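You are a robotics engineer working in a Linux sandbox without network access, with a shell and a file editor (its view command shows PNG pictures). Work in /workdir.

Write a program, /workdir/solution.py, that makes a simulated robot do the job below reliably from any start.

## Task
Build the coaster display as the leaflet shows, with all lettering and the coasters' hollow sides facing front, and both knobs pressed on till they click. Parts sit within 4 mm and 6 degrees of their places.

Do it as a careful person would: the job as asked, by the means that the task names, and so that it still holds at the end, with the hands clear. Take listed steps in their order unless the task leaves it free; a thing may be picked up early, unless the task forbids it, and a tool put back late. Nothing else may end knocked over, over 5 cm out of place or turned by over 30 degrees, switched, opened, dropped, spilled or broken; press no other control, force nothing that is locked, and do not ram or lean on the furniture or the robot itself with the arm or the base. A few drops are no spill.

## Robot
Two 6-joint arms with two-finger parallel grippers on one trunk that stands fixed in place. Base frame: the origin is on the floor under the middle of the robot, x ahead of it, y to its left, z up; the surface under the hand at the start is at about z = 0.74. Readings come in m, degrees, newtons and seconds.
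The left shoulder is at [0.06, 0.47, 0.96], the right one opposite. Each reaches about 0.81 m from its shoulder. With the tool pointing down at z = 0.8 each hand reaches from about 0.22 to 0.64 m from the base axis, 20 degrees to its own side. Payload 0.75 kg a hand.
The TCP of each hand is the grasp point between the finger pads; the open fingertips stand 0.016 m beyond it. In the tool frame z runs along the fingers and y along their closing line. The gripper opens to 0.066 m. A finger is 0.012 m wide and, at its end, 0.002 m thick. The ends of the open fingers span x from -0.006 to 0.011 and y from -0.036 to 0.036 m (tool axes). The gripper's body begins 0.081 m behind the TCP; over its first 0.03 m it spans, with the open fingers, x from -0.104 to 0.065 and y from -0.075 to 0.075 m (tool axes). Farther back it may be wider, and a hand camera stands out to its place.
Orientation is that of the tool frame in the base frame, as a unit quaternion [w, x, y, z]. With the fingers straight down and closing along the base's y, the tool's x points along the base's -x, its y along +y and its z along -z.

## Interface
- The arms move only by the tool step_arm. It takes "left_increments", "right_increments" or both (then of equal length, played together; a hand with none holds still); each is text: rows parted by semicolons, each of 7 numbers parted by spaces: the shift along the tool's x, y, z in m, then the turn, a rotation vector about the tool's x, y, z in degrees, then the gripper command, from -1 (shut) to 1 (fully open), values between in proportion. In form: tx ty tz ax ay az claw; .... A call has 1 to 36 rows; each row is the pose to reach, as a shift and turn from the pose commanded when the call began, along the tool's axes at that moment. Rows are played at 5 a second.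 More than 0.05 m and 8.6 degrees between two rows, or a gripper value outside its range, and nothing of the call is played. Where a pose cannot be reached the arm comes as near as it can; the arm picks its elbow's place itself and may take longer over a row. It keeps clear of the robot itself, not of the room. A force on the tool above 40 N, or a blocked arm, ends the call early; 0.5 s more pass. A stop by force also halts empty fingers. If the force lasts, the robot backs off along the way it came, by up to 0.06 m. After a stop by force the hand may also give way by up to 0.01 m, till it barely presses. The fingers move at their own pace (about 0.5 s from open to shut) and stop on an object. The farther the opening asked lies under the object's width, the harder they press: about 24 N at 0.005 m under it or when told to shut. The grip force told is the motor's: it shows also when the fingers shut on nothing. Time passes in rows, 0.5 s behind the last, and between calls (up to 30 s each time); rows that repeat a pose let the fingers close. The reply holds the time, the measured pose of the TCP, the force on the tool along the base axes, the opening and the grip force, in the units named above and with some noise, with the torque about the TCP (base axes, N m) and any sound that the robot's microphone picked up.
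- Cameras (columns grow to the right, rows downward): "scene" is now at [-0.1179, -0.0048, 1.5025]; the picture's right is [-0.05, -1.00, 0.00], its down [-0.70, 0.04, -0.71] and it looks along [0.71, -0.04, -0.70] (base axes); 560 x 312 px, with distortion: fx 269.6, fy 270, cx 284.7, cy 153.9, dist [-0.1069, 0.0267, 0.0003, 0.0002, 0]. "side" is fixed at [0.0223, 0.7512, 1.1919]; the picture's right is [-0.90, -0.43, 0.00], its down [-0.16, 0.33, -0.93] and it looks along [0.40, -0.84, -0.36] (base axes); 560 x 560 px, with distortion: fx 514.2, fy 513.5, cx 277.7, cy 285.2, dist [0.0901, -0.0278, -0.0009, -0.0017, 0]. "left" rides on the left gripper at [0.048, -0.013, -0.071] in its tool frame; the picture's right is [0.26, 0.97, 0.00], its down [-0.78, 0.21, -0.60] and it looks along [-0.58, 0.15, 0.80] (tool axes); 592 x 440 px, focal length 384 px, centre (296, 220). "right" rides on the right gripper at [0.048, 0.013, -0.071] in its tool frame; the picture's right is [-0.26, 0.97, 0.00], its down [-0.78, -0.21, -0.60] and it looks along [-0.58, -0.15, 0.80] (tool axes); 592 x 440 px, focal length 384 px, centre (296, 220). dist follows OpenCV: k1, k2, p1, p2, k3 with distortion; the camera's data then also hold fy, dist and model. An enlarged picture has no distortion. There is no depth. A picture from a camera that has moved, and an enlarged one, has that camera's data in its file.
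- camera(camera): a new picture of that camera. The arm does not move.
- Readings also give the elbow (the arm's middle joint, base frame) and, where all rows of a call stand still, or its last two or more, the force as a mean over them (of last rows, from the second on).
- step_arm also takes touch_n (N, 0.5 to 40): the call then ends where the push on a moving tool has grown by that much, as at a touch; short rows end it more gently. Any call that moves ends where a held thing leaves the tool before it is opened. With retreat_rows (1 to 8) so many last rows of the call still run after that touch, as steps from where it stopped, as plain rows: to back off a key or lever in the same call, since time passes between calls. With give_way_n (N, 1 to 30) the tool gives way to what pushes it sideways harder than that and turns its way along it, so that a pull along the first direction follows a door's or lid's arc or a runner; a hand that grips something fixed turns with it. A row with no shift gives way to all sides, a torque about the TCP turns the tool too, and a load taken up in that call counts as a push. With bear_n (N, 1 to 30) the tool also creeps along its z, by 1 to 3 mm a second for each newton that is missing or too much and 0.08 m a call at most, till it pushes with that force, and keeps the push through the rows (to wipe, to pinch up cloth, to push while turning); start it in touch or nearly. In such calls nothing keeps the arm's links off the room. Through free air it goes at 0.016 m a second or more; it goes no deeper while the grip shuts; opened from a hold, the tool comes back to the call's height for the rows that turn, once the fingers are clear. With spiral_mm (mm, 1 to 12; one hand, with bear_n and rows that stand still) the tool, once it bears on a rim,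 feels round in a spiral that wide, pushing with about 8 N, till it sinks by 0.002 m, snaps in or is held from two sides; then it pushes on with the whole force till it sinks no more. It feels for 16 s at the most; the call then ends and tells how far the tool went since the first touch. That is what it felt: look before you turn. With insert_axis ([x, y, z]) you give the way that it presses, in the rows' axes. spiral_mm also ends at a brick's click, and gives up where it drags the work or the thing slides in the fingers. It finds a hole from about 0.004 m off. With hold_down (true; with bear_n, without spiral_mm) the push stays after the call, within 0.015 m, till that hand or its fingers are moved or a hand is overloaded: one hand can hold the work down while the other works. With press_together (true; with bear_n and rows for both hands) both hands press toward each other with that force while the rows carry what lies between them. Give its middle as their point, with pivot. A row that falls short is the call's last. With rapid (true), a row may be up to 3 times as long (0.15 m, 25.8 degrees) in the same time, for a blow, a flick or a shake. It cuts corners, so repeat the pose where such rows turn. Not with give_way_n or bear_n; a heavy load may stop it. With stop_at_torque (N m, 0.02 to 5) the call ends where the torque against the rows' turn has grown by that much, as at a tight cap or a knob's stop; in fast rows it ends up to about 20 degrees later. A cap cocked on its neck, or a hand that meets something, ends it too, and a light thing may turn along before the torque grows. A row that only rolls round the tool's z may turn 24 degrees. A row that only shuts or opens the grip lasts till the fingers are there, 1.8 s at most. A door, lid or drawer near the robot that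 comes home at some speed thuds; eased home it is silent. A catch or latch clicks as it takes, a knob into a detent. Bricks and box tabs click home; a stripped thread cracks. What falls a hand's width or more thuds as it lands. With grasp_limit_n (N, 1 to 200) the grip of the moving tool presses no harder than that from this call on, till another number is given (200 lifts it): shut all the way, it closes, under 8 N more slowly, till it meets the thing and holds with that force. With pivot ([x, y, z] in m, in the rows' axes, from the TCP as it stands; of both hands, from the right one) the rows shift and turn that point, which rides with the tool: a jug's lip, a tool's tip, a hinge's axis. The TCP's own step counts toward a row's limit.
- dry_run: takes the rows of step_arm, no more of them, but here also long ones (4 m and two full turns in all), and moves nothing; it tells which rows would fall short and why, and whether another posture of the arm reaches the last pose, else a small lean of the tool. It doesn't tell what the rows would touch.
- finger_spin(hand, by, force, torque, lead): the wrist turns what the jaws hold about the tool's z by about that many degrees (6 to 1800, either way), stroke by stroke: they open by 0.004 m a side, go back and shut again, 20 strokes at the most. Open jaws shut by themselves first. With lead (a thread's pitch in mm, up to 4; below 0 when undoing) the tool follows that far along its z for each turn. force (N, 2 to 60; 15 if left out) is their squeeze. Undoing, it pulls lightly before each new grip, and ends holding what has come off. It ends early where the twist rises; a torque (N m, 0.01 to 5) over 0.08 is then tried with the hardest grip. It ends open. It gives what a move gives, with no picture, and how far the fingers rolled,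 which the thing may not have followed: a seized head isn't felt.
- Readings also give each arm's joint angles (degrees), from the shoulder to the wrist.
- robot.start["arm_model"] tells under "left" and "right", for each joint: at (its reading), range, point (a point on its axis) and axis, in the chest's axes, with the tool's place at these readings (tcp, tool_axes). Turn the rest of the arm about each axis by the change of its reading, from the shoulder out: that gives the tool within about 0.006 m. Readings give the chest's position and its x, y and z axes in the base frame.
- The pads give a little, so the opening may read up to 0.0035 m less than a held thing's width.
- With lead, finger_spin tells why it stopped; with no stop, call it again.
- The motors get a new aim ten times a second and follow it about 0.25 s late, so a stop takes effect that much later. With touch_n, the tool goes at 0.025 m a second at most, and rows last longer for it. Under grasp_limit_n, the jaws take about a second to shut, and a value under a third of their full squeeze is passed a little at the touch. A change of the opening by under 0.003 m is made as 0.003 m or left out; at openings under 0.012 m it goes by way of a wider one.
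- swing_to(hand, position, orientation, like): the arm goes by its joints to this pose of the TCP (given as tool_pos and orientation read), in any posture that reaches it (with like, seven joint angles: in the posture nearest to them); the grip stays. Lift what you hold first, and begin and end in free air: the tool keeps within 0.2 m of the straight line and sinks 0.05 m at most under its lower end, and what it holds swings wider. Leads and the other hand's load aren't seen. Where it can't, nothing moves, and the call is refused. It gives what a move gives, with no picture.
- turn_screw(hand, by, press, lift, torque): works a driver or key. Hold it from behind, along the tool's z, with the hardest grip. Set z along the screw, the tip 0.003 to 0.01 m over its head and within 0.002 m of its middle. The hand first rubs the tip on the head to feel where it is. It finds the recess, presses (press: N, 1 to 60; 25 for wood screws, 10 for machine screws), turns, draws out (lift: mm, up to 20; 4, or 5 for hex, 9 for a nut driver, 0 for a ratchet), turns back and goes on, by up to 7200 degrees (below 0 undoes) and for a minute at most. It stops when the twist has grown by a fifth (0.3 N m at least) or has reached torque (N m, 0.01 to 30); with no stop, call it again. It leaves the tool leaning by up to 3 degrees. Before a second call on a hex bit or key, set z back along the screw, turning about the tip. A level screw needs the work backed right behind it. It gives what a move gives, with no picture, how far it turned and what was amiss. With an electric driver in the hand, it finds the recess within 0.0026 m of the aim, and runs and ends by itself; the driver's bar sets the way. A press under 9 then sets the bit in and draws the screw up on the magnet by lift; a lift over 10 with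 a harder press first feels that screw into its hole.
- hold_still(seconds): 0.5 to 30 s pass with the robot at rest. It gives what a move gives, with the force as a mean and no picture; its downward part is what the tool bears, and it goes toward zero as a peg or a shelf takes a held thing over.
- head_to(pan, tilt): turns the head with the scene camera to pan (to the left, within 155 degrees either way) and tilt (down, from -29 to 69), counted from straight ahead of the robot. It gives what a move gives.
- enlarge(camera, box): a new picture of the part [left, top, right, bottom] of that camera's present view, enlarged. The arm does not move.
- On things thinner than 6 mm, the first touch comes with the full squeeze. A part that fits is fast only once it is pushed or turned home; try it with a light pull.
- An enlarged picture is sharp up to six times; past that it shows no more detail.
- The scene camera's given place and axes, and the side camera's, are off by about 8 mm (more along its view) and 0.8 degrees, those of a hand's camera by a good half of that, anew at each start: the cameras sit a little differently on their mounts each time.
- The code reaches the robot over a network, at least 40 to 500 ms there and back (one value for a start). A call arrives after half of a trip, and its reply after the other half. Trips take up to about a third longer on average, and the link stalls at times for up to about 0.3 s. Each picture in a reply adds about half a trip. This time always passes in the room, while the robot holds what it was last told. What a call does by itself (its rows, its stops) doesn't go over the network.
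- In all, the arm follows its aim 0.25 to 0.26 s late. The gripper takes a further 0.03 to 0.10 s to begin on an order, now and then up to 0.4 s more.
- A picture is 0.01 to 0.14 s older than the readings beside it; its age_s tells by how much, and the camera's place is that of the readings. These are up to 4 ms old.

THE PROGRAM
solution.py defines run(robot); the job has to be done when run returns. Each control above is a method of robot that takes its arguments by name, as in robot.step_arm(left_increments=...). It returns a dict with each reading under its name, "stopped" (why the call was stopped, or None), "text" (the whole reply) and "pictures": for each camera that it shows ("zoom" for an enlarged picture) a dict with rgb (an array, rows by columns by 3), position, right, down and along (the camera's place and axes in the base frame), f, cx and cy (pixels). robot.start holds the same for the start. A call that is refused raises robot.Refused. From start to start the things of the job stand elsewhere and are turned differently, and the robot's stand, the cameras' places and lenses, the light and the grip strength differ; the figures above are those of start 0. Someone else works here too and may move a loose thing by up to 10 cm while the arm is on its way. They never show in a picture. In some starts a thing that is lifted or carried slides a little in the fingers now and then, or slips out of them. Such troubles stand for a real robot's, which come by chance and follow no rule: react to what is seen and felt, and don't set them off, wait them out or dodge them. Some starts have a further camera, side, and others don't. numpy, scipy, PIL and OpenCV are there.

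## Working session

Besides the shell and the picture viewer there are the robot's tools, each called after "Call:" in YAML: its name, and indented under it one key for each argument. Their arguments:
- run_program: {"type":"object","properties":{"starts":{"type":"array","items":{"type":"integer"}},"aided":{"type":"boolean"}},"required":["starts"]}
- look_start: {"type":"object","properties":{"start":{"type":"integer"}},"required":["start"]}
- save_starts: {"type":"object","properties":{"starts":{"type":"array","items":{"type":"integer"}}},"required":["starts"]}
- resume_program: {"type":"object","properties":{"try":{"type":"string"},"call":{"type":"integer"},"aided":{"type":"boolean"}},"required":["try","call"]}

Start 0 reads:
t: 0.0
left_tool_pos: [0.34, 0.0948, 1.0383]
left_orientation: [-0.007, 0.001, 1.0, 0.009]
left_wrist_force: [-0.7, 0.3, 0.5]
left_moment: [0.01, 0.0, -0.04]
left_opening: 0.066
left_grasp_force: 0.1
left_joint angles: [53.2, 23.5, 0.0, 61.5, 0.0, 96.4, 53.1]
left_elbow: [0.164, 0.3311, 1.212]
right_tool_pos: [0.3147, -0.1613, 1.0432]
right_orientation: [-0.006, -0.003, 1.0, -0.008]
right_wrist_force: [-0.3, -0.1, 0.3]
right_moment: [-0.01, 0.01, 0.05]
right_opening: 0.066
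right_grasp_force: 0.0
right_joint angles: [50.5, 8.7, 0.0, 82.2, 0.0, 90.3, 50.1]
right_elbow: [0.1262, -0.3901, 1.2481]
chest position: [-0.0, 0.0, 0.9599]
chest axes: [[1.0, 0.0, 0.0], [0.0, 1.0, 0.0], [0.0, 0.0, 1.0]]
head pan, tilt: [-3.1, 44.4]
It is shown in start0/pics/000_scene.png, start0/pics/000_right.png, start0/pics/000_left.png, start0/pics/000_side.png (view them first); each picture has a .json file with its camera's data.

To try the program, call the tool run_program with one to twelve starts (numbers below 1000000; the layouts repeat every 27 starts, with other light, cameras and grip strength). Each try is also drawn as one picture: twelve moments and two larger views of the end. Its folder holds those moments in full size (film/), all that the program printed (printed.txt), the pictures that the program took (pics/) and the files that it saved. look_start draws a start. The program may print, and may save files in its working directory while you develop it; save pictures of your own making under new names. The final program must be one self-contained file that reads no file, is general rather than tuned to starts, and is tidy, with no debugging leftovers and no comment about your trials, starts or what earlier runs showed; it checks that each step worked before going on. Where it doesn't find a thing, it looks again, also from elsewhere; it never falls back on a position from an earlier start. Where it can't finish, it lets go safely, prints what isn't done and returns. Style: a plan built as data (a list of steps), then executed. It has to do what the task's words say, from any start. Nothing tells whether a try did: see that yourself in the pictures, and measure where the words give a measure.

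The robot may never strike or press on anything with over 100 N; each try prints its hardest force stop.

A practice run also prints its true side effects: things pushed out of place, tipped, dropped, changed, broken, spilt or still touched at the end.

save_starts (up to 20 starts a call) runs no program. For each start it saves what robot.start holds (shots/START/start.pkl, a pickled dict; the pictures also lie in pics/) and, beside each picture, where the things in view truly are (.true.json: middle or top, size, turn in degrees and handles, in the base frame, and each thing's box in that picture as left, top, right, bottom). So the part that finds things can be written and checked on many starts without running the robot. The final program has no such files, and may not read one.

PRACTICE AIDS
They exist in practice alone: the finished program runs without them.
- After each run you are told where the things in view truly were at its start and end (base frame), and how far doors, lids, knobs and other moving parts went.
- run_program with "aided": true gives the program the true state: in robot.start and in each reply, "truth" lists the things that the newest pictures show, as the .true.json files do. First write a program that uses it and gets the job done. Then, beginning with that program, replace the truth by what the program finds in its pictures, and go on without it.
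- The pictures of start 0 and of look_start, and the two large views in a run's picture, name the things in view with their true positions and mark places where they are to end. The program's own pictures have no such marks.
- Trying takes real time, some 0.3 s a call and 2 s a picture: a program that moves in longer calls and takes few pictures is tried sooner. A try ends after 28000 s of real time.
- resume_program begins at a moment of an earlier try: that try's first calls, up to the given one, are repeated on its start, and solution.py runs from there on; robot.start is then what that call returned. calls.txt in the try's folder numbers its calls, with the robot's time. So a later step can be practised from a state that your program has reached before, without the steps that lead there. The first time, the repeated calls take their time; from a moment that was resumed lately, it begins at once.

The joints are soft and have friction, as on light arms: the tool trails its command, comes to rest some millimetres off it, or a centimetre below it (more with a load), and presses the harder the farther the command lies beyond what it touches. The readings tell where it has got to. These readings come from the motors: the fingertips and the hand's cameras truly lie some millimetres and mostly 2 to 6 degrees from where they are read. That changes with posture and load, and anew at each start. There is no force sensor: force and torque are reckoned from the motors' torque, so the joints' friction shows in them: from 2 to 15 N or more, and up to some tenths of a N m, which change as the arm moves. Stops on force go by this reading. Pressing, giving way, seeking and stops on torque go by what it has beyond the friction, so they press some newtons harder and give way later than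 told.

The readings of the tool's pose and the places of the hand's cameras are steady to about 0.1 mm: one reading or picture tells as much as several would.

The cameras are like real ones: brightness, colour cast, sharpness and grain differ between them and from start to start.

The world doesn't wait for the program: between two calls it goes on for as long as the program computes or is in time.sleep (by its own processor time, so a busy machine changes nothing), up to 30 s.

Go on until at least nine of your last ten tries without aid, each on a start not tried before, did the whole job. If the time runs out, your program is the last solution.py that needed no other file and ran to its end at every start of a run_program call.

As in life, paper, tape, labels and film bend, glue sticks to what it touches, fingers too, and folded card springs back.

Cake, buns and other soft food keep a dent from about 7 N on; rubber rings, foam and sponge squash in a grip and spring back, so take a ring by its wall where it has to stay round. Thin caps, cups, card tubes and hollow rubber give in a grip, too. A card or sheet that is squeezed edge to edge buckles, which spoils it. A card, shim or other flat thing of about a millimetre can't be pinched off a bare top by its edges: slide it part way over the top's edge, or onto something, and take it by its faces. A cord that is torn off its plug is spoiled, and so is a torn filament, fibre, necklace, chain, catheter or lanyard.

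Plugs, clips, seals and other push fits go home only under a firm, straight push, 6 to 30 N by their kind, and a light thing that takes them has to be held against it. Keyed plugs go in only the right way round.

```bash
cd /workdir; ls -laR . | head -50; for f in start0/pics/*.json; do echo $f; cat $f; echo; done; nproc; free -g; python3 -c "import cv2, scipy, numpy; print(cv2.__version__, scipy.__version__, numpy.__version__)"; pip list 2>/dev/null
```

```text
.:
total 16
drwxr-xr-x  4 agent agent 4096 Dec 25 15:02 .
drwxr-xr-x 22 root  root  4096 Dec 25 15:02 ..
drwxr-xr-x  2 agent agent 4096 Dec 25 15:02 pics
drwxr-xr-x  3 agent agent 4096 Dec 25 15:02 start0

./pics:
total 8
drwxr-xr-x 2 agent agent 4096 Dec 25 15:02 .
drwxr-xr-x 4 agent agent 4096 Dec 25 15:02 ..

./start0:
total 12
drwxr-xr-x 3 agent agent 4096 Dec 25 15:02 .
drwxr-xr-x 4 agent agent 4096 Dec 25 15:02 ..
drwxr-xr-x 2 agent agent 4096 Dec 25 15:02 pics

./start0/pics:
total 1480
drwxr-xr-x 2 agent agent   4096 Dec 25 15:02 .
drwxr-xr-x 3 agent agent   4096 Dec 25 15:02 ..
-rw-r--r-- 1 agent agent    197 Jan  1  1970 000_left.json
-rw-r--r-- 1 agent agent 358654 Jan  1  1970 000_left.png
-rw-r--r-- 1 agent agent    200 Jan  1  1970 000_right.json
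-rw-r--r-- 1 agent agent 363314 Jan  1  1970 000_right.png
-rw-r--r-- 1 agent agent    277 Jan  1  1970 000_scene.json
-rw-r--r-- 1 agent agent 243415 Jan  1  1970 000_scene.png
-rw-r--r-- 1 agent agent    279 Jan  1  1970 000_side.json
-rw-r--r-- 1 agent agent 517948 Jan  1  1970 000_side.png
start0/pics/000_left.json
{"position": [0.2932, 0.0801, 1.1095], "right": [-0.2534, 0.9671, 0.0216], "down": [0.7854, 0.1928, 0.5881], "along": [0.5646, 0.166, -0.8085], "f": 383.7, "cx": 296.0, "cy": 220.0, "age_s": 0.031}
start0/pics/000_right.json
{"position": [0.2667, -0.1468, 1.1147], "right": [0.2509, 0.9678, -0.0179], "down": [0.7854, -0.1927, 0.5882], "along": [0.5659, -0.1617, -0.8085], "f": 383.7, "cx": 296.0, "cy": 220.0, "age_s": 0.04}
start0/pics/000_scene.json
{"position": [-0.1179, -0.0048, 1.5025], "right": [-0.0534, -0.9986, 0.0], "down": [-0.6991, 0.0374, -0.714], "along": [0.713, -0.0381, -0.7001], "f": 269.6, "cx": 284.7, "cy": 153.9, "fy": 270.0, "dist": [-0.1069, 0.0267, 0.0003, 0.0002, 0], "model": "radial", "age_s": 0.045}
start0/pics/000_side.json
{"position": [0.0223, 0.7512, 1.1919], "right": [-0.9013, -0.4332, 0.0], "down": [-0.1579, 0.3286, -0.9312], "along": [0.4034, -0.8393, -0.3645], "f": 514.2, "cx": 277.7, "cy": 285.2, "fy": 513.5, "dist": [0.0901, -0.0278, -0.0009, -0.0017, 0], "model": "radial", "age_s": 0.024}
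2
               total        used        free      shared  buff/cache   available
Mem:               3           0           3           0           0           3
Swap:              0           0           0
4.12.0 1.16.1 2.3.5
```

View /workdir/start0/pics/000_scene.png

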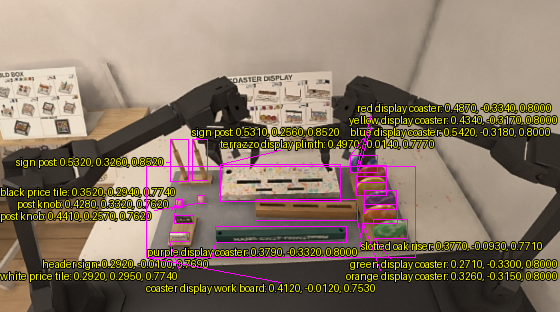

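View /workdir/start0/pics/000_right.png

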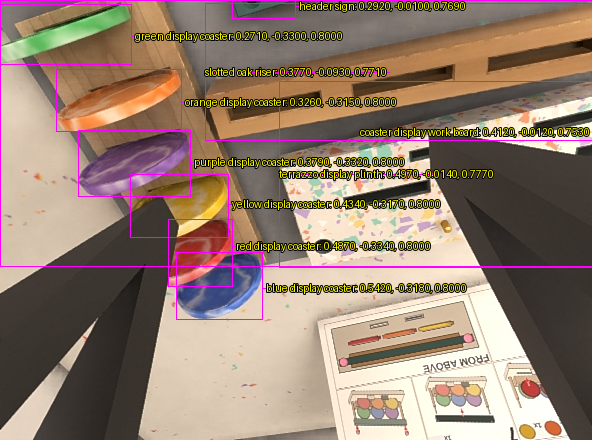

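View /workdir/start0/pics/000_left.png

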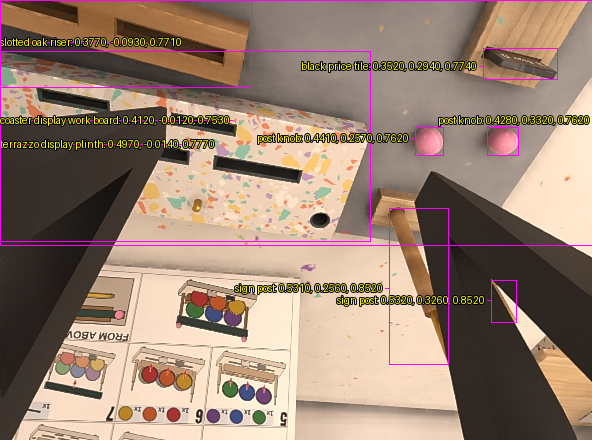

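View /workdir/start0/pics/000_side.png

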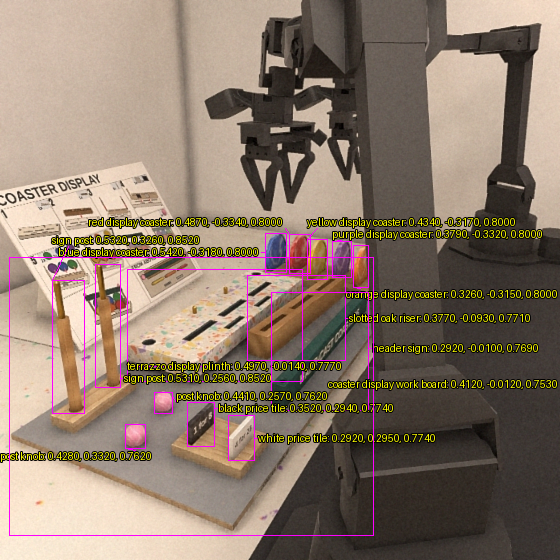

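Call:
save_starts:
  starts: [0,1,2,3,4,5,6,7,8,9,10,11,12,13,14,15,16,17,18,19]

```text
shots/0: start.pkl, pics/000_scene.true.json, pics/000_right.true.json, pics/000_left.true.json, pics/000_side.true.json
shots/1: start.pkl, pics/000_scene.true.json, pics/000_right.true.json, pics/000_left.true.json, pics/000_side.true.json
shots/2: start.pkl, pics/000_scene.true.json, pics/000_right.true.json, pics/000_left.true.json, pics/000_side.true.json
shots/3: start.pkl, pics/000_scene.true.json, pics/000_right.true.json, pics/000_left.true.json, pics/000_side.true.json
shots/4: start.pkl, pics/000_scene.true.json, pics/000_right.true.json, pics/000_left.true.json, pics/000_side.true.json
shots/5: start.pkl, pics/000_scene.true.json, pics/000_right.true.json, pics/000_left.true.json, pics/000_side.true.json
shots/6: start.pkl, pics/000_scene.true.json, pics/000_right.true.json, pics/000_left.true.json, pics/000_side.true.json
shots/7: start.pkl, pics/000_scene.true.json, pics/000_right.true.json, pics/000_left.true.json, pics/000_side.true.json
shots/8: start.pkl, pics/000_scene.true.json, pics/000_right.true.json, pics/000_left.true.json, pics/000_side.true.json
shots/9: start.pkl, pics/000_scene.true.json, pics/000_right.true.json, pics/000_left.true.json, pics/000_side.true.json
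shots/10: start.pkl, pics/000_scene.true.json, pics/000_right.true.json, pics/000_left.true.json, pics/000_side.true.json
shots/11: start.pkl, pics/000_scene.true.json, pics/000_right.true.json, pics/000_left.true.json, pics/000_side.true.json
shots/12: start.pkl, pics/000_scene.true.json, pics/000_right.true.json, pics/000_left.true.json, pics/000_side.true.json
shots/13: start.pkl, pics/000_scene.true.json, pics/000_right.true.json, pics/000_left.true.json, pics/000_side.true.json
shots/14: start.pkl, pics/000_scene.true.json, pics/000_right.true.json, pics/000_left.true.json, pics/000_side.true.json
shots/15: start.pkl, pics/000_scene.true.json, pics/000_right.true.json, pics/000_left.true.json, pics/000_side.true.json
shots/16: start.pkl, pics/000_scene.true.json, pics/000_right.true.json, pics/000_left.true.json, pics/000_side.true.json
shots/17: start.pkl, pics/000_scene.true.json, pics/000_right.true.json, pics/000_left.true.json, pics/000_side.true.json
shots/18: start.pkl, pics/000_scene.true.json, pics/000_right.true.json, pics/000_left.true.json, pics/000_side.true.json
shots/19: start.pkl, pics/000_scene.true.json, pics/000_right.true.json, pics/000_left.true.json, pics/000_side.true.json
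```

```bash
cd /workdir; ls -R shots | head -40; cat shots/0/pics/*scene*.true.json
```

```text
shots:
0
1
10
11
12
13
14
15
16
17
18
19
2
3
4
5
6
7
8
9

shots/0:
pics
start.pkl

shots/0/pics:
000_left.json
000_left.png
000_left.true.json
000_right.json
000_right.png
000_right.true.json
000_scene.json
000_scene.png
000_scene.true.json
000_side.json
000_side.png
000_side.true.json

{"time_s": 0.0, "things": [{"name": "terrazzo display plinth", "centre": [0.497, -0.014, 0.777], "size": [0.4, 0.13, 0.056], "yaw": -91.0, "tilt": 0, "foot_top_z": [0.749, 0.805], "box": [220, 164, 340, 201]}, {"name": "slotted oak riser", "centre": [0.377, -0.093, 0.771], "size": [0.32, 0.04, 0.045], "yaw": 85.0, "tilt": 0, "foot_top_z": [0.749, 0.794], "box": [255, 199, 357, 220]}, {"name": "purple display coaster", "centre": [0.379, -0.332, 0.8], "size": [0.1, 0.1, 0.01], "yaw": -91.0, "tilt": 90, "foot_top_z": [0.747, 0.853], "box": [364, 190, 396, 209]}, {"name": "blue display coaster", "centre": [0.542, -0.318, 0.8], "size": [0.1, 0.1, 0.01], "yaw": -91.0, "tilt": 90, "foot_top_z": [0.747, 0.853], "box": [350, 155, 377, 172]}, {"name": "green display coaster", "centre": [0.271, -0.33, 0.8], "size": [0.1, 0.1, 0.01], "yaw": -91.0, "tilt": 90, "foot_top_z": [0.747, 0.853], "box": [373, 219, 407, 238]}, {"name": "yellow display coaster", "centre": [0.434, -0.317, 0.8], "size": [0.1, 0.1, 0.01], "yaw": -91.0, "tilt": 90, "foot_top_z": [0.747, 0.853], "box": [356, 176, 386, 195]}, {"name": "orange display coaster", "centre": [0.326, -0.315, 0.8], "size": [0.1, 0.1, 0.01], "yaw": -91.0, "tilt": 90, "foot_top_z": [0.747, 0.853], "box": [363, 204, 397, 223]}, {"name": "red display coaster", "centre": [0.487, -0.334, 0.8], "size": [0.1, 0.1, 0.01], "yaw": -91.0, "tilt": 90, "foot_top_z": [0.747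, 0.853], "box": [357, 165, 386, 182]}, {"name": "sign post", "centre": [0.532, 0.326, 0.852], "size": [0.016, 0.016, 0.204], "yaw": -91.0, "tilt": 0, "foot_top_z": [0.75, 0.954], "box": [170, 139, 188, 181]}, {"name": "sign post", "centre": [0.531, 0.256, 0.852], "size": [0.016, 0.016, 0.204], "yaw": -91.0, "tilt": 0, "foot_top_z": [0.75, 0.954], "box": [192, 139, 207, 180]}, {"name": "header sign", "centre": [0.292, -0.01, 0.769], "size": [0.388, 0.02, 0.04], "yaw": -91.0, "tilt": 0, "foot_top_z": [0.749, 0.789], "box": [215, 226, 346, 242]}, {"name": "black price tile", "centre": [0.352, 0.294, 0.774], "size": [0.05, 0.006, 0.042], "yaw": -91.0, "tilt": 0, "foot_top_z": [0.753, 0.795], "box": [174, 215, 193, 223]}, {"name": "white price tile", "centre": [0.292, 0.295, 0.774], "size": [0.05, 0.006, 0.042], "yaw": -91.0, "tilt": 0, "foot_top_z": [0.753, 0.795], "box": [169, 232, 189, 241]}, {"name": "post knob", "centre": [0.428, 0.332, 0.762], "size": [0.025, 0.025, 0.027], "yaw": -123.0, "tilt": 0, "foot_top_z": [0.749, 0.776], "box": [175, 199, 182, 207]}, {"name": "post knob", "centre": [0.441, 0.257, 0.762], "size": [0.025, 0.025, 0.027], "yaw": -91.0, "tilt": 0, "foot_top_z": [0.749, 0.776], "box": [197, 195, 205, 203]}, {"name": "coaster display work board", "centre": [0.412, -0.012, 0.753], "size": [0.8, 0.34, 0.027], "yaw": -91.0, "tilt": 0, "foot_top_z": [0.74, 0.767], "box": [146, 166, 415, 257]}]}
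```

```bash
cd /workdir; mkdir -p dev; cat > dev/m.py <<'E'
import pickle, json, numpy as np, cv2
d=pickle.load(open('shots/0/start.pkl','rb'))
for k,v in d.items():
    if k=='pictures':
        for c,p in v.items(): print(c,{a:(b.shape if a=='rgb' else b) for a,b in p.items()})
    else: print(k,':',v)
ims=[cv2.imread(f'shots/{i}/pics/000_scene.png') for i in range(20)]
print([i.shape for i in ims])
cv2.imwrite('dev/a.png',np.vstack([np.hstack(ims[i*3:i*3+3]) for i in range(4)]))
for i in range(20):
    t=json.load(open(f'shots/{i}/pics/000_scene.true.json'))
    print(i)
    for x in t['things']: print('   ',x['name'],x['centre'],x['size'],x['yaw'],x['tilt'],x['foot_top_z'])
E
python3 dev/m.py | head -150
```

```text
stopped : None
text : t: 0.0
left_tool_pos: [0.34, 0.0948, 1.0383]
left_orientation: [-0.007, 0.001, 1.0, 0.009]
left_wrist_force: [-0.7, 0.3, 0.5]
left_moment: [0.01, 0.0, -0.04]
left_opening: 0.066
left_grasp_force: 0.1
left_joint angles: [53.2, 23.5, 0.0, 61.5, 0.0, 96.4, 53.1]
left_elbow: [0.164, 0.3311, 1.212]
right_tool_pos: [0.3147, -0.1613, 1.0432]
right_orientation: [-0.006, -0.003, 1.0, -0.008]
right_wrist_force: [-0.3, -0.1, 0.3]
right_moment: [-0.01, 0.01, 0.05]
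right_opening: 0.066
right_grasp_force: 0.0
right_joint angles: [50.5, 8.7, 0.0, 82.2, 0.0, 90.3, 50.1]
right_elbow: [0.1262, -0.3901, 1.2481]
chest position: [-0.0, 0.0, 0.9599]
chest axes: [[1.0, 0.0, 0.0], [0.0, 1.0, 0.0], [0.0, 0.0, 1.0]]
head pan, tilt: [-3.1, 44.4]
t : 0.0
left_tool_pos : [0.34, 0.0948, 1.0383]
left_orientation : [-0.007, 0.001, 1.0, 0.009]
left_wrist_force : [-0.7, 0.3, 0.5]
left_moment : [0.01, 0.0, -0.04]
left_opening : 0.066
left_grasp_force : 0.1
left_joint angles : [53.2, 23.5, 0.0, 61.5, 0.0, 96.4, 53.1]
left_elbow : [0.164, 0.3311, 1.212]
right_tool_pos : [0.3147, -0.1613, 1.0432]
right_orientation : [-0.006, -0.003, 1.0, -0.008]
right_wrist_force : [-0.3, -0.1, 0.3]
right_moment : [-0.01, 0.01, 0.05]
right_opening : 0.066
right_grasp_force : 0.0
right_joint angles : [50.5, 8.7, 0.0, 82.2, 0.0, 90.3, 50.1]
right_elbow : [0.1262, -0.3901, 1.2481]
chest position : [-0.0, 0.0, 0.9599]
chest axes : [[1.0, 0.0, 0.0], [0.0, 1.0, 0.0], [0.0, 0.0, 1.0]]
head pan, tilt : [-3.1, 44.4]
scene {'position': array([-0.1179, -0.0048,  1.5025]), 'right': array([-0.0534, -0.9986,  0.    ]), 'down': array([-0.6991,  0.0374, -0.714 ]), 'along': array([ 0.713 , -0.0381, -0.7001]), 'f': 269.6, 'cx': 284.7, 'cy': 153.9, 'fy': 270.0, 'dist': array([-0.1069,  0.0267,  0.0003,  0.0002,  0.    ]), 'model': 'radial', 'age_s': 0.045, 'rgb': (312, 560, 3)}
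right {'position': array([ 0.2667, -0.1468,  1.1147]), 'right': array([ 0.2509,  0.9678, -0.0179]), 'down': array([ 0.7854, -0.1927,  0.5882]), 'along': array([ 0.5659, -0.1617, -0.8085]), 'f': 383.7, 'cx': 296.0, 'cy': 220.0, 'age_s': 0.04, 'rgb': (440, 592, 3)}
left {'position': array([0.2932, 0.0801, 1.1095]), 'right': array([-0.2534,  0.9671,  0.0216]), 'down': array([0.7854, 0.1928, 0.5881]), 'along': array([ 0.5646,  0.166 , -0.8085]), 'f': 383.7, 'cx': 296.0, 'cy': 220.0, 'age_s': 0.031, 'rgb': (440, 592, 3)}
side {'position': array([0.0223, 0.7512, 1.1919]), 'right': array([-0.9013, -0.4332,  0.    ]), 'down': array([-0.1579,  0.3286, -0.9312]), 'along': array([ 0.4034, -0.8393, -0.3645]), 'f': 514.2, 'cx': 277.7, 'cy': 285.2, 'fy': 513.5, 'dist': array([ 0.0901, -0.0278, -0.0009, -0.0017,  0.    ]), 'model': 'radial', 'age_s': 0.024, 'rgb': (560, 560, 3)}
arm_model : {'left': {'at': [53.25, 23.45, 0.0, 61.5, 0.05, 96.36, 53.09], 'range': [[-175.0, 175.0], [-104.0, 70.0], [0.0, 0.0], [2.0, 178.0], [-175.0, 175.0], [-105.0, 126.0], [-175.0, 175.0]], 'point': [[0.06, 0.47, -0.0481], [0.06, 0.47, 0.0], [0.06, 0.47, 0.0], [0.1641, 0.3306, 0.2515], [0.2833, 0.1709, 0.2691], [0.3429, 0.0911, 0.2779], [0.3414, 0.093, 0.1732]], 'axis': [[0.0, 0.0, -1.0], [0.8012, 0.5983, 0.0], [0.0, 0.0, 0.0], [0.8012, 0.5983, 0.0], [-0.596, 0.7981, -0.088], [0.8013, 0.5983, -0.0009], [0.0144, -0.0179, 0.9997]], 'slides': [False, False, False, False, False, False, False], 'tcp': [0.3401, 0.0947, 0.0782], 'tool_axes': [[-0.9999, 0.002, 0.0137], [0.0022, 0.9998, 0.0179], [-0.0136, 0.0179, -0.9997]]}, 'right': {'at': [50.47, 8.72, 0.0, 82.15, 0.04, 90.3, 50.12], 'range': [[-175.0, 175.0], [-104.0, 70.0], [0.0, 0.0], [2.0, 178.0], [-175.0, 175.0], [-105.0, 126.0], [-175.0, 175.0]], 'point':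 [[0.06, -0.47, -0.048], [0.06, -0.47, 0.0], [0.06, -0.47, 0.0], [0.1264, -0.3895, 0.2875], [0.2537, -0.2353, 0.2845], [0.3173, -0.1581, 0.2829], [0.3159, -0.1597, 0.1782]], 'axis': [[0.0, 0.0, 1.0], [-0.7713, 0.6365, 0.0], [0.0, 0.0, 0.0], [-0.7713, 0.6365, 0.0], [0.6364, 0.7712, -0.0152], [-0.7713, 0.6365, 0.0007], [-0.0135, -0.0153, -0.9998]], 'slides': [False, False, False, False, False, False, False], 'tcp': [0.3147, -0.1612, 0.0832], 'tool_axes': [[-0.9999, -0.0052, 0.0128], [-0.0054, 0.9999, -0.0152], [-0.0127, -0.0153, -0.9998]]}}
[(312, 560, 3), (312, 560, 3), (312, 560, 3), (312, 560, 3), (312, 560, 3), (312, 560, 3), (312, 560, 3), (312, 560, 3), (312, 560, 3), (312, 560, 3), (312, 560, 3), (312, 560, 3), (312, 560, 3), (312, 560, 3), (312, 560, 3), (312, 560, 3), (312, 560, 3), (312, 560, 3), (312, 560, 3), (312, 560, 3)]
0
    terrazzo display plinth [0.497, -0.014, 0.777] [0.4, 0.13, 0.056] -91.0 0 [0.749, 0.805]
    slotted oak riser [0.377, -0.093, 0.771] [0.32, 0.04, 0.045] 85.0 0 [0.749, 0.794]
    purple display coaster [0.379, -0.332, 0.8] [0.1, 0.1, 0.01] -91.0 90 [0.747, 0.853]
    blue display coaster [0.542, -0.318, 0.8] [0.1, 0.1, 0.01] -91.0 90 [0.747, 0.853]
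    green display coaster [0.271, -0.33, 0.8] [0.1, 0.1, 0.01] -91.0 90 [0.747, 0.853]
    yellow display coaster [0.434, -0.317, 0.8] [0.1, 0.1, 0.01] -91.0 90 [0.747, 0.853]
    orange display coaster [0.326, -0.315, 0.8] [0.1, 0.1, 0.01] -91.0 90 [0.747, 0.853]
    red display coaster [0.487, -0.334, 0.8] [0.1, 0.1, 0.01] -91.0 90 [0.747, 0.853]
    sign post [0.532, 0.326, 0.852] [0.016, 0.016, 0.204] -91.0 0 [0.75, 0.954]
    sign post [0.531, 0.256, 0.852] [0.016, 0.016, 0.204] -91.0 0 [0.75, 0.954]
    header sign [0.292, -0.01, 0.769] [0.388, 0.02, 0.04] -91.0 0 [0.749, 0.789]
    black price tile [0.352, 0.294, 0.774] [0.05, 0.006, 0.042] -91.0 0 [0.753, 0.795]
    white price tile [0.292, 0.295, 0.774] [0.05, 0.006, 0.042] -91.0 0 [0.753, 0.795]
    post knob [0.428, 0.332, 0.762] [0.025, 0.025, 0.027] -123.0 0 [0.749, 0.776]
    post knob [0.441, 0.257, 0.762] [0.025, 0.025, 0.027] -91.0 0 [0.749, 0.776]
    coaster display work board [0.412, -0.012, 0.753] [0.8, 0.34, 0.027] -91.0 0 [0.74, 0.767]
1
    terrazzo display plinth [0.557, -0.004, 0.777] [0.4, 0.13, 0.056] -90.0 0 [0.749, 0.805]
    slotted oak riser [0.432, -0.005, 0.771] [0.32, 0.04, 0.045] -90.0 0 [0.749, 0.794]
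    purple display coaster [0.446, -0.325, 0.8] [0.1, 0.1, 0.01] -90.0 90 [0.747, 0.853]
    blue display coaster [0.608, -0.308, 0.8] [0.1, 0.1, 0.01] -90.0 90 [0.747, 0.853]
    green display coaster [0.338, -0.325, 0.8] [0.1, 0.1, 0.01] -90.0 90 [0.747, 0.853]
    yellow display coaster [0.5, -0.309, 0.8] [0.1, 0.1, 0.01] -90.0 90 [0.747, 0.853]
    orange display coaster [0.392, -0.309, 0.8] [0.1, 0.1, 0.01] -90.0 90 [0.747, 0.853]
    red display coaster [0.554, -0.324, 0.8] [0.1, 0.1, 0.01] -90.0 90 [0.747, 0.853]
    sign post [0.585, 0.336, 0.852] [0.016, 0.016, 0.204] -90.0 0 [0.75, 0.954]
    sign post [0.586, 0.266, 0.852] [0.016, 0.016, 0.204] -90.0 0 [0.75, 0.954]
    header sign [0.352, -0.005, 0.769] [0.388, 0.02, 0.04] -90.0 0 [0.749, 0.789]
    black price tile [0.406, 0.3, 0.774] [0.05, 0.006, 0.042] -90.0 0 [0.753, 0.795]
    white price tile [0.346, 0.3, 0.774] [0.05, 0.006, 0.042] -90.0 0 [0.753, 0.795]
    post knob [0.478, 0.375, 0.762] [0.025, 0.025, 0.027] -154.0 0 [0.749, 0.776]
    post knob [0.496, 0.245, 0.762] [0.025, 0.025, 0.027] 140.0 0 [0.749, 0.776]
    coaster display work board [0.472, -0.005, 0.753] [0.8, 0.34, 0.027] -90.0 0 [0.74, 0.767]
2
    terrazzo display plinth [0.501, 0.001, 0.777] [0.4, 0.13, 0.056] -89.0 0 [0.749, 0.805]
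    slotted oak riser [0.376, -0.001, 0.771] [0.32, 0.04, 0.045] -89.0 0 [0.749, 0.794]
    purple display coaster [0.394, -0.321, 0.8] [0.1, 0.1, 0.01] -89.0 90 [0.747, 0.853]
    blue display coaster [0.556, -0.302, 0.8] [0.1, 0.1, 0.01] -89.0 90 [0.747, 0.853]
    green display coaster [0.286, -0.323, 0.8] [0.1, 0.1, 0.01] -89.0 90 [0.747, 0.853]
    yellow display coaster [0.448, -0.304, 0.8] [0.1, 0.1, 0.01] -89.0 90 [0.747, 0.853]
    orange display coaster [0.34, -0.306, 0.8] [0.1, 0.1, 0.01] -89.0 90 [0.747, 0.853]
    red display coaster [0.502, -0.319, 0.8] [0.1, 0.1, 0.01] -89.0 90 [0.747, 0.853]
    sign post [0.525, 0.342, 0.852] [0.016, 0.016, 0.204] -89.0 0 [0.75, 0.954]
    sign post [0.526, 0.272, 0.852] [0.016, 0.016, 0.204] -89.0 0 [0.75, 0.954]
    header sign [0.296, -0.002, 0.769] [0.388, 0.02, 0.04] -89.0 0 [0.749, 0.789]
    black price tile [0.346, 0.303, 0.774] [0.05, 0.006, 0.042] -89.0 0 [0.753, 0.795]
    white price tile [0.286, 0.302, 0.774] [0.05, 0.006, 0.042] -89.0 0 [0.753, 0.795]
    post knob [0.435, 0.34, 0.762] [0.025, 0.025, 0.027] -89.0 0 [0.749, 0.776]
    post knob [0.418, 0.241, 0.762] [0.025, 0.025, 0.027] -166.0 0 [0.749, 0.776]
    coaster display work board [0.416, 0.0, 0.753] [0.8, 0.34, 0.027] -89.0 0 [0.74, 0.767]
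3
    terrazzo display plinth [0.546, 0.003, 0.777] [0.4, 0.13, 0.056] -89.0 0 [0.749, 0.805]
    slotted oak riser [0.421, 0.001, 0.771] [0.32, 0.04, 0.045] -89.0 0 [0.749, 0.794]
    purple display coaster [0.44, -0.319, 0.8] [0.1, 0.1, 0.01] -89.0 90 [0.747, 0.853]
    blue display coaster [0.601, -0.3, 0.8] [0.1, 0.1, 0.01] -89.0 90 [0.747, 0.853]
    green display coaster [0.332, -0.321, 0.8] [0.1, 0.1, 0.01] -89.0 90 [0.747, 0.853]
    yellow display coaster [0.493, -0.302, 0.8] [0.1, 0.1, 0.01] -89.0 90 [0.747, 0.853]
    orange display coaster [0.385, -0.304, 0.8] [0.1, 0.1, 0.01] -89.0 90 [0.747, 0.853]
    red display coaster [0.548, -0.317, 0.8] [0.1, 0.1, 0.01] -89.0 90 [0.747, 0.853]
    sign post [0.57, 0.344, 0.852] [0.016, 0.016, 0.204] -89.0 0 [0.75, 0.954]
    sign post [0.571, 0.274, 0.852] [0.016, 0.016, 0.204] -89.0 0 [0.75, 0.954]
    header sign [0.341, -0.001, 0.769] [0.388, 0.02, 0.04] -89.0 0 [0.749, 0.789]
    black price tile [0.39, 0.305, 0.774] [0.05, 0.006, 0.042] -89.0 0 [0.753, 0.795]
    white price tile [0.33, 0.304, 0.774] [0.05, 0.006, 0.042] -89.0 0 [0.753, 0.795]
    post knob [0.481, 0.317, 0.762] [0.025, 0.025, 0.027] 106.0 0 [0.749, 0.776]
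    post knob [0.481, 0.272, 0.762] [0.025, 0.025, 0.027] -89.0 0 [0.749, 0.776]
    coaster display work board [0.461, 0.002, 0.753] [0.8, 0.34, 0.027] -89.0 0 [0.74, 0.767]
4
    terrazzo display plinth [0.587, -0.003, 0.777] [0.4, 0.13, 0.056] -88.0 0 [0.749, 0.805]
    slotted oak riser [0.462, -0.006, 0.771] [0.32, 0.04, 0.045] -88.0 0 [0.749, 0.794]
    purple display coaster [0.484, -0.326, 0.8] [0.1, 0.1, 0.01] -88.0 90 [0.747, 0.853]
    blue display coaster [0.646, -0.305, 0.8] [0.1, 0.1, 0.01] -88.0 90 [0.747, 0.853]
    green display coaster [0.376, -0.329, 0.8] [0.1, 0.1, 0.01] -88.0 90 [0.747, 0.853]
    yellow display coaster [0.538, -0.308, 0.8] [0.1, 0.1, 0.01] -88.0 90 [0.747, 0.853]
    orange display coaster [0.43, -0.311, 0.8] [0.1, 0.1, 0.01] -88.0 90 [0.747, 0.853]
    red display coaster [0.592, -0.323, 0.8] [0.1, 0.1, 0.01] -88.0 90 [0.747, 0.853]
    sign post [0.608, 0.338, 0.852] [0.016, 0.016, 0.204] -88.0 0 [0.75, 0.954]
    sign post [0.61, 0.268, 0.852] [0.016, 0.016, 0.204] -88.0 0 [0.75, 0.954]
    header sign [0.382, -0.009, 0.769] [0.388, 0.02, 0.04] -88.0 0 [0.749, 0.789]
    black price tile [0.429, 0.298, 0.774] [0.05, 0.006, 0.042] -88.0 0 [0.753, 0.795]
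    white price tile [0.369, 0.296, 0.774] [0.05, 0.006, 0.042] -88.0 0 [0.753, 0.795]
    post knob [0.518, 0.335, 0.762] [0.025, 0.025, 0.027] -88.0 0 [0.749, 0.776]
    post knob [0.521, 0.243, 0.762] [0.025, 0.025, 0.027] 167.0 0 [0.749, 0.776]
    coaster display work board [0.502, -0.005, 0.753] [0.8, 0.34, 0.027] -88.0 0 [0.74, 0.767]
5
    terrazzo display plinth [0.492, -0.001, 0.777] [0.4, 0.13, 0.056] -90.0 0 [0.749, 0.805]
    slotted oak riser [0.367, -0.002, 0.771] [0.32, 0.04, 0.045] -90.0 0 [0.749, 0.794]
    purple display coaster [0.381, -0.322, 0.8] [0.1, 0.1, 0.01] -90.0 90 [0.747, 0.853]
    blue display coaster [0.543, -0.305, 0.8] [0.1, 0.1, 0.01] -90.0 90 [0.747, 0.853]
    green display coaster [0.273, -0.322, 0.8] [0.1, 0.1, 0.01] -90.0 90 [0.747, 0.853]
    yellow display coaster [0.435, -0.305, 0.8] [0.1, 0.1, 0.01] -90.0 90 [0.747, 0.853]
    orange display coaster [0.327, -0.306, 0.8] [0.1, 0.1, 0.01] -90.0 90 [0.747, 0.853]
    red display coaster [0.489, -0.321, 0.8] [0.1, 0.1, 0.01] -90.0 90 [0.747, 0.853]
    sign post [0.521, 0.339, 0.852] [0.016, 0.016, 0.204] -90.0 0 [0.75, 0.954]
    sign post [0.521, 0.269, 0.852] [0.016, 0.016, 0.204] -90.0 0 [0.75, 0.954]
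    header sign [0.277, 0.026, 0.769] [0.388, 0.02, 0.04] 103.0 0 [0.749, 0.789]
    black price tile [0.341, 0.303, 0.774] [0.05, 0.006, 0.042] -90.0 0 [0.753, 0.795]
    white price tile [0.281, 0.303, 0.774] [0.05, 0.006, 0.042] -90.0 0 [0.753, 0.795]
    post knob [0.438, 0.358, 0.762] [0.025, 0.025, 0.027] -23.0 0 [0.749, 0.776]
    post knob [0.431, 0.269, 0.762] [0.025, 0.025, 0.027] -90.0 0 [0.749, 0.776]
    coaster display work board [0.407, -0.001, 0.753] [0.8, 0.34, 0.027] -90.0 0 [0.74, 0.767]
6Traceback (most recent call last):
  File "/workdir/dev/m.py", line 13, in <module>
    for x in t['things']: print('   ',x['name'],x['centre'],x['size'],x['yaw'],x['tilt'],x['foot_top_z'])
                          ~~~~~^^^^^^^^^^^^^^^^^^^^^^^^^^^^^^^^^^^^^^^^^^^^^^^^^^^^^^^^^^^^^^^^^^^^^^^^^^
BrokenPipeError: [Errno 32] Broken pipe
```

View /workdir/dev/a.png

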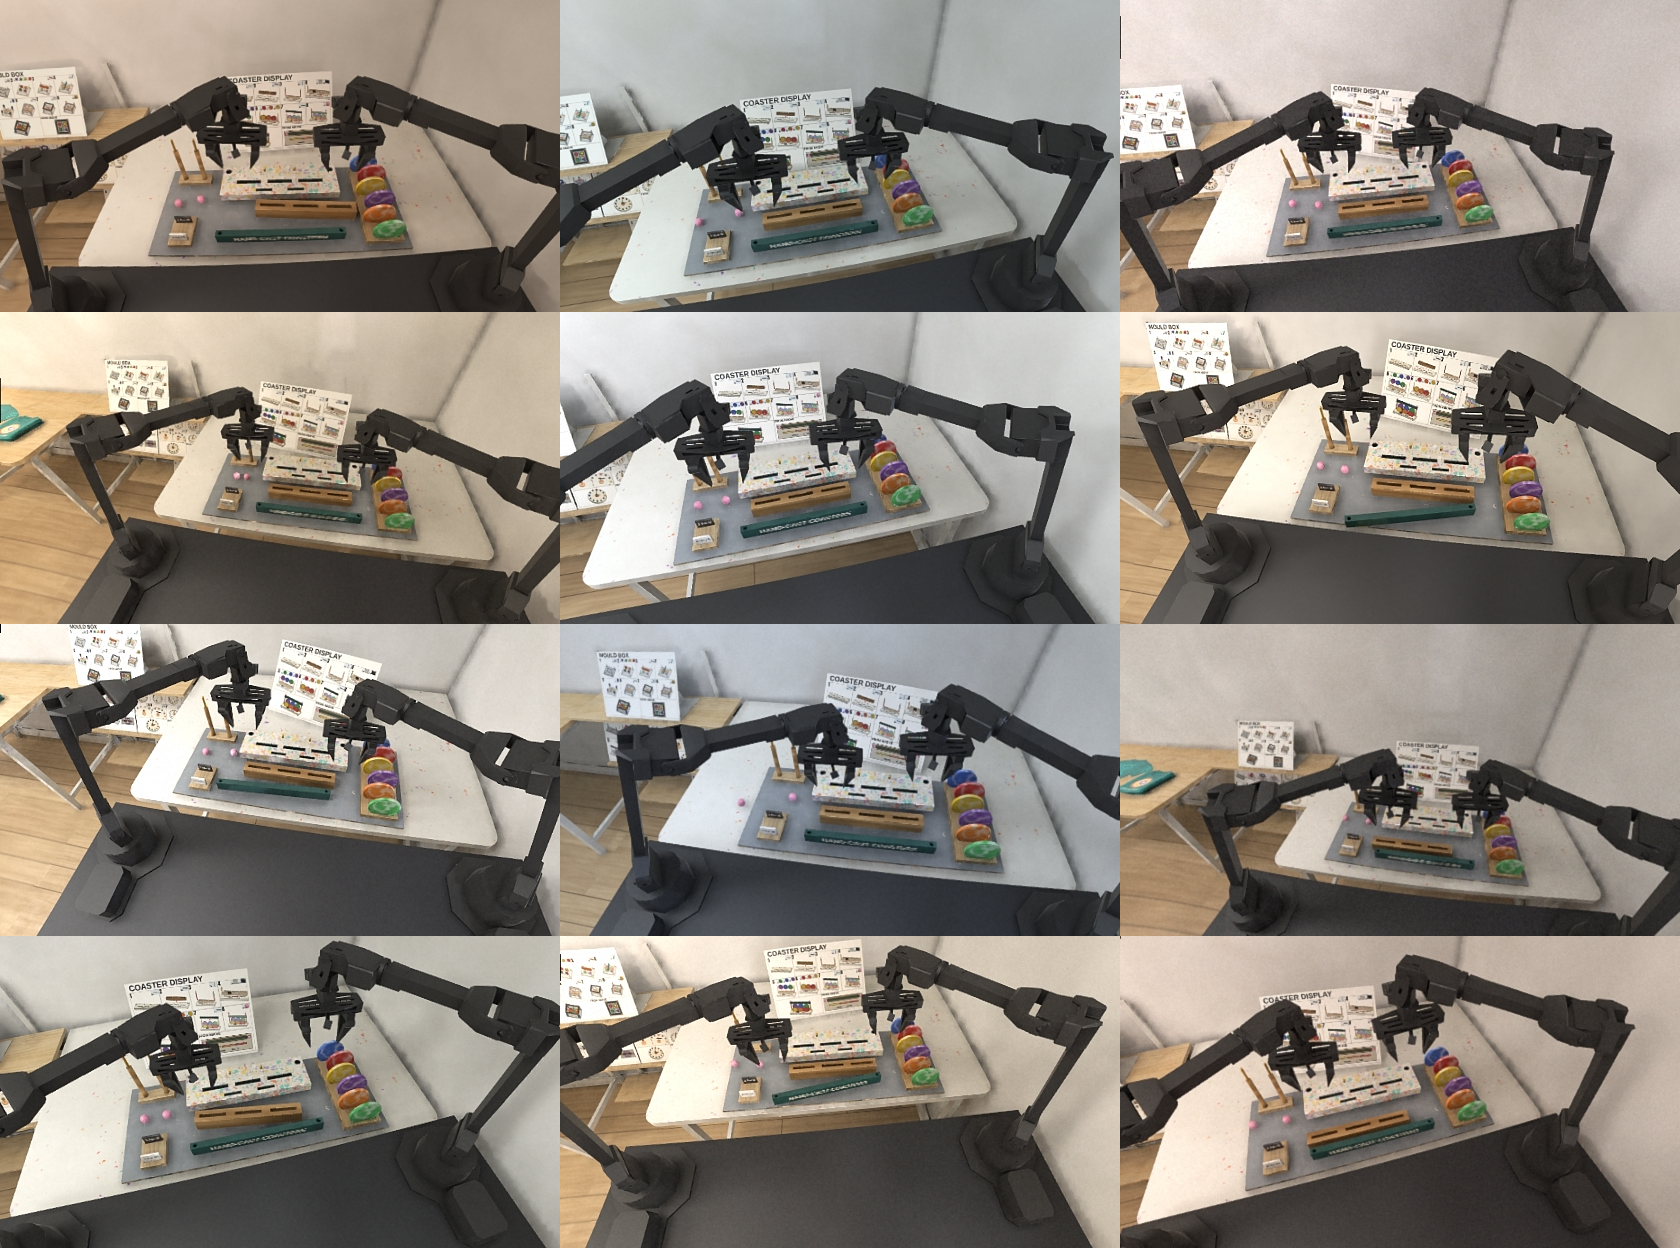

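Call:
save_starts:
  starts: [20,21,22,23,24,25,26,27,28,29,30,31,32,33,34,35,36,37,38,39]

```text
shots/20: start.pkl, pics/000_scene.true.json, pics/000_right.true.json, pics/000_left.true.json, pics/000_side.true.json
shots/21: start.pkl, pics/000_scene.true.json, pics/000_right.true.json, pics/000_left.true.json, pics/000_side.true.json
shots/22: start.pkl, pics/000_scene.true.json, pics/000_right.true.json, pics/000_left.true.json, pics/000_side.true.json
shots/23: start.pkl, pics/000_scene.true.json, pics/000_right.true.json, pics/000_left.true.json, pics/000_side.true.json
shots/24: start.pkl, pics/000_scene.true.json, pics/000_right.true.json, pics/000_left.true.json, pics/000_side.true.json
shots/25: start.pkl, pics/000_scene.true.json, pics/000_right.true.json, pics/000_left.true.json, pics/000_side.true.json
shots/26: start.pkl, pics/000_scene.true.json, pics/000_right.true.json, pics/000_left.true.json, pics/000_side.true.json
shots/27: start.pkl, pics/000_scene.true.json, pics/000_right.true.json, pics/000_left.true.json, pics/000_side.true.json
shots/28: start.pkl, pics/000_scene.true.json, pics/000_right.true.json, pics/000_left.true.json, pics/000_side.true.json
shots/29: start.pkl, pics/000_scene.true.json, pics/000_right.true.json, pics/000_left.true.json, pics/000_side.true.json
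shots/30: start.pkl, pics/000_scene.true.json, pics/000_right.true.json, pics/000_left.true.json, pics/000_side.true.json
shots/31: start.pkl, pics/000_scene.true.json, pics/000_right.true.json, pics/000_left.true.json, pics/000_side.true.json
shots/32: start.pkl, pics/000_scene.true.json, pics/000_right.true.json, pics/000_left.true.json, pics/000_side.true.json
shots/33: start.pkl, pics/000_scene.true.json, pics/000_right.true.json, pics/000_left.true.json, pics/000_side.true.json
shots/34: start.pkl, pics/000_scene.true.json, pics/000_right.true.json, pics/000_left.true.json, pics/000_side.true.json
shots/35: start.pkl, pics/000_scene.true.json, pics/000_right.true.json, pics/000_left.true.json, pics/000_side.true.json
shots/36: start.pkl, pics/000_scene.true.json, pics/000_right.true.json, pics/000_left.true.json, pics/000_side.true.json
shots/37: start.pkl, pics/000_scene.true.json, pics/000_right.true.json, pics/000_left.true.json, pics/000_side.true.json
shots/38: start.pkl, pics/000_scene.true.json, pics/000_right.true.json, pics/000_left.true.json, pics/000_side.true.json
shots/39: start.pkl, pics/000_scene.true.json, pics/000_right.true.json, pics/000_left.true.json, pics/000_side.true.json
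```

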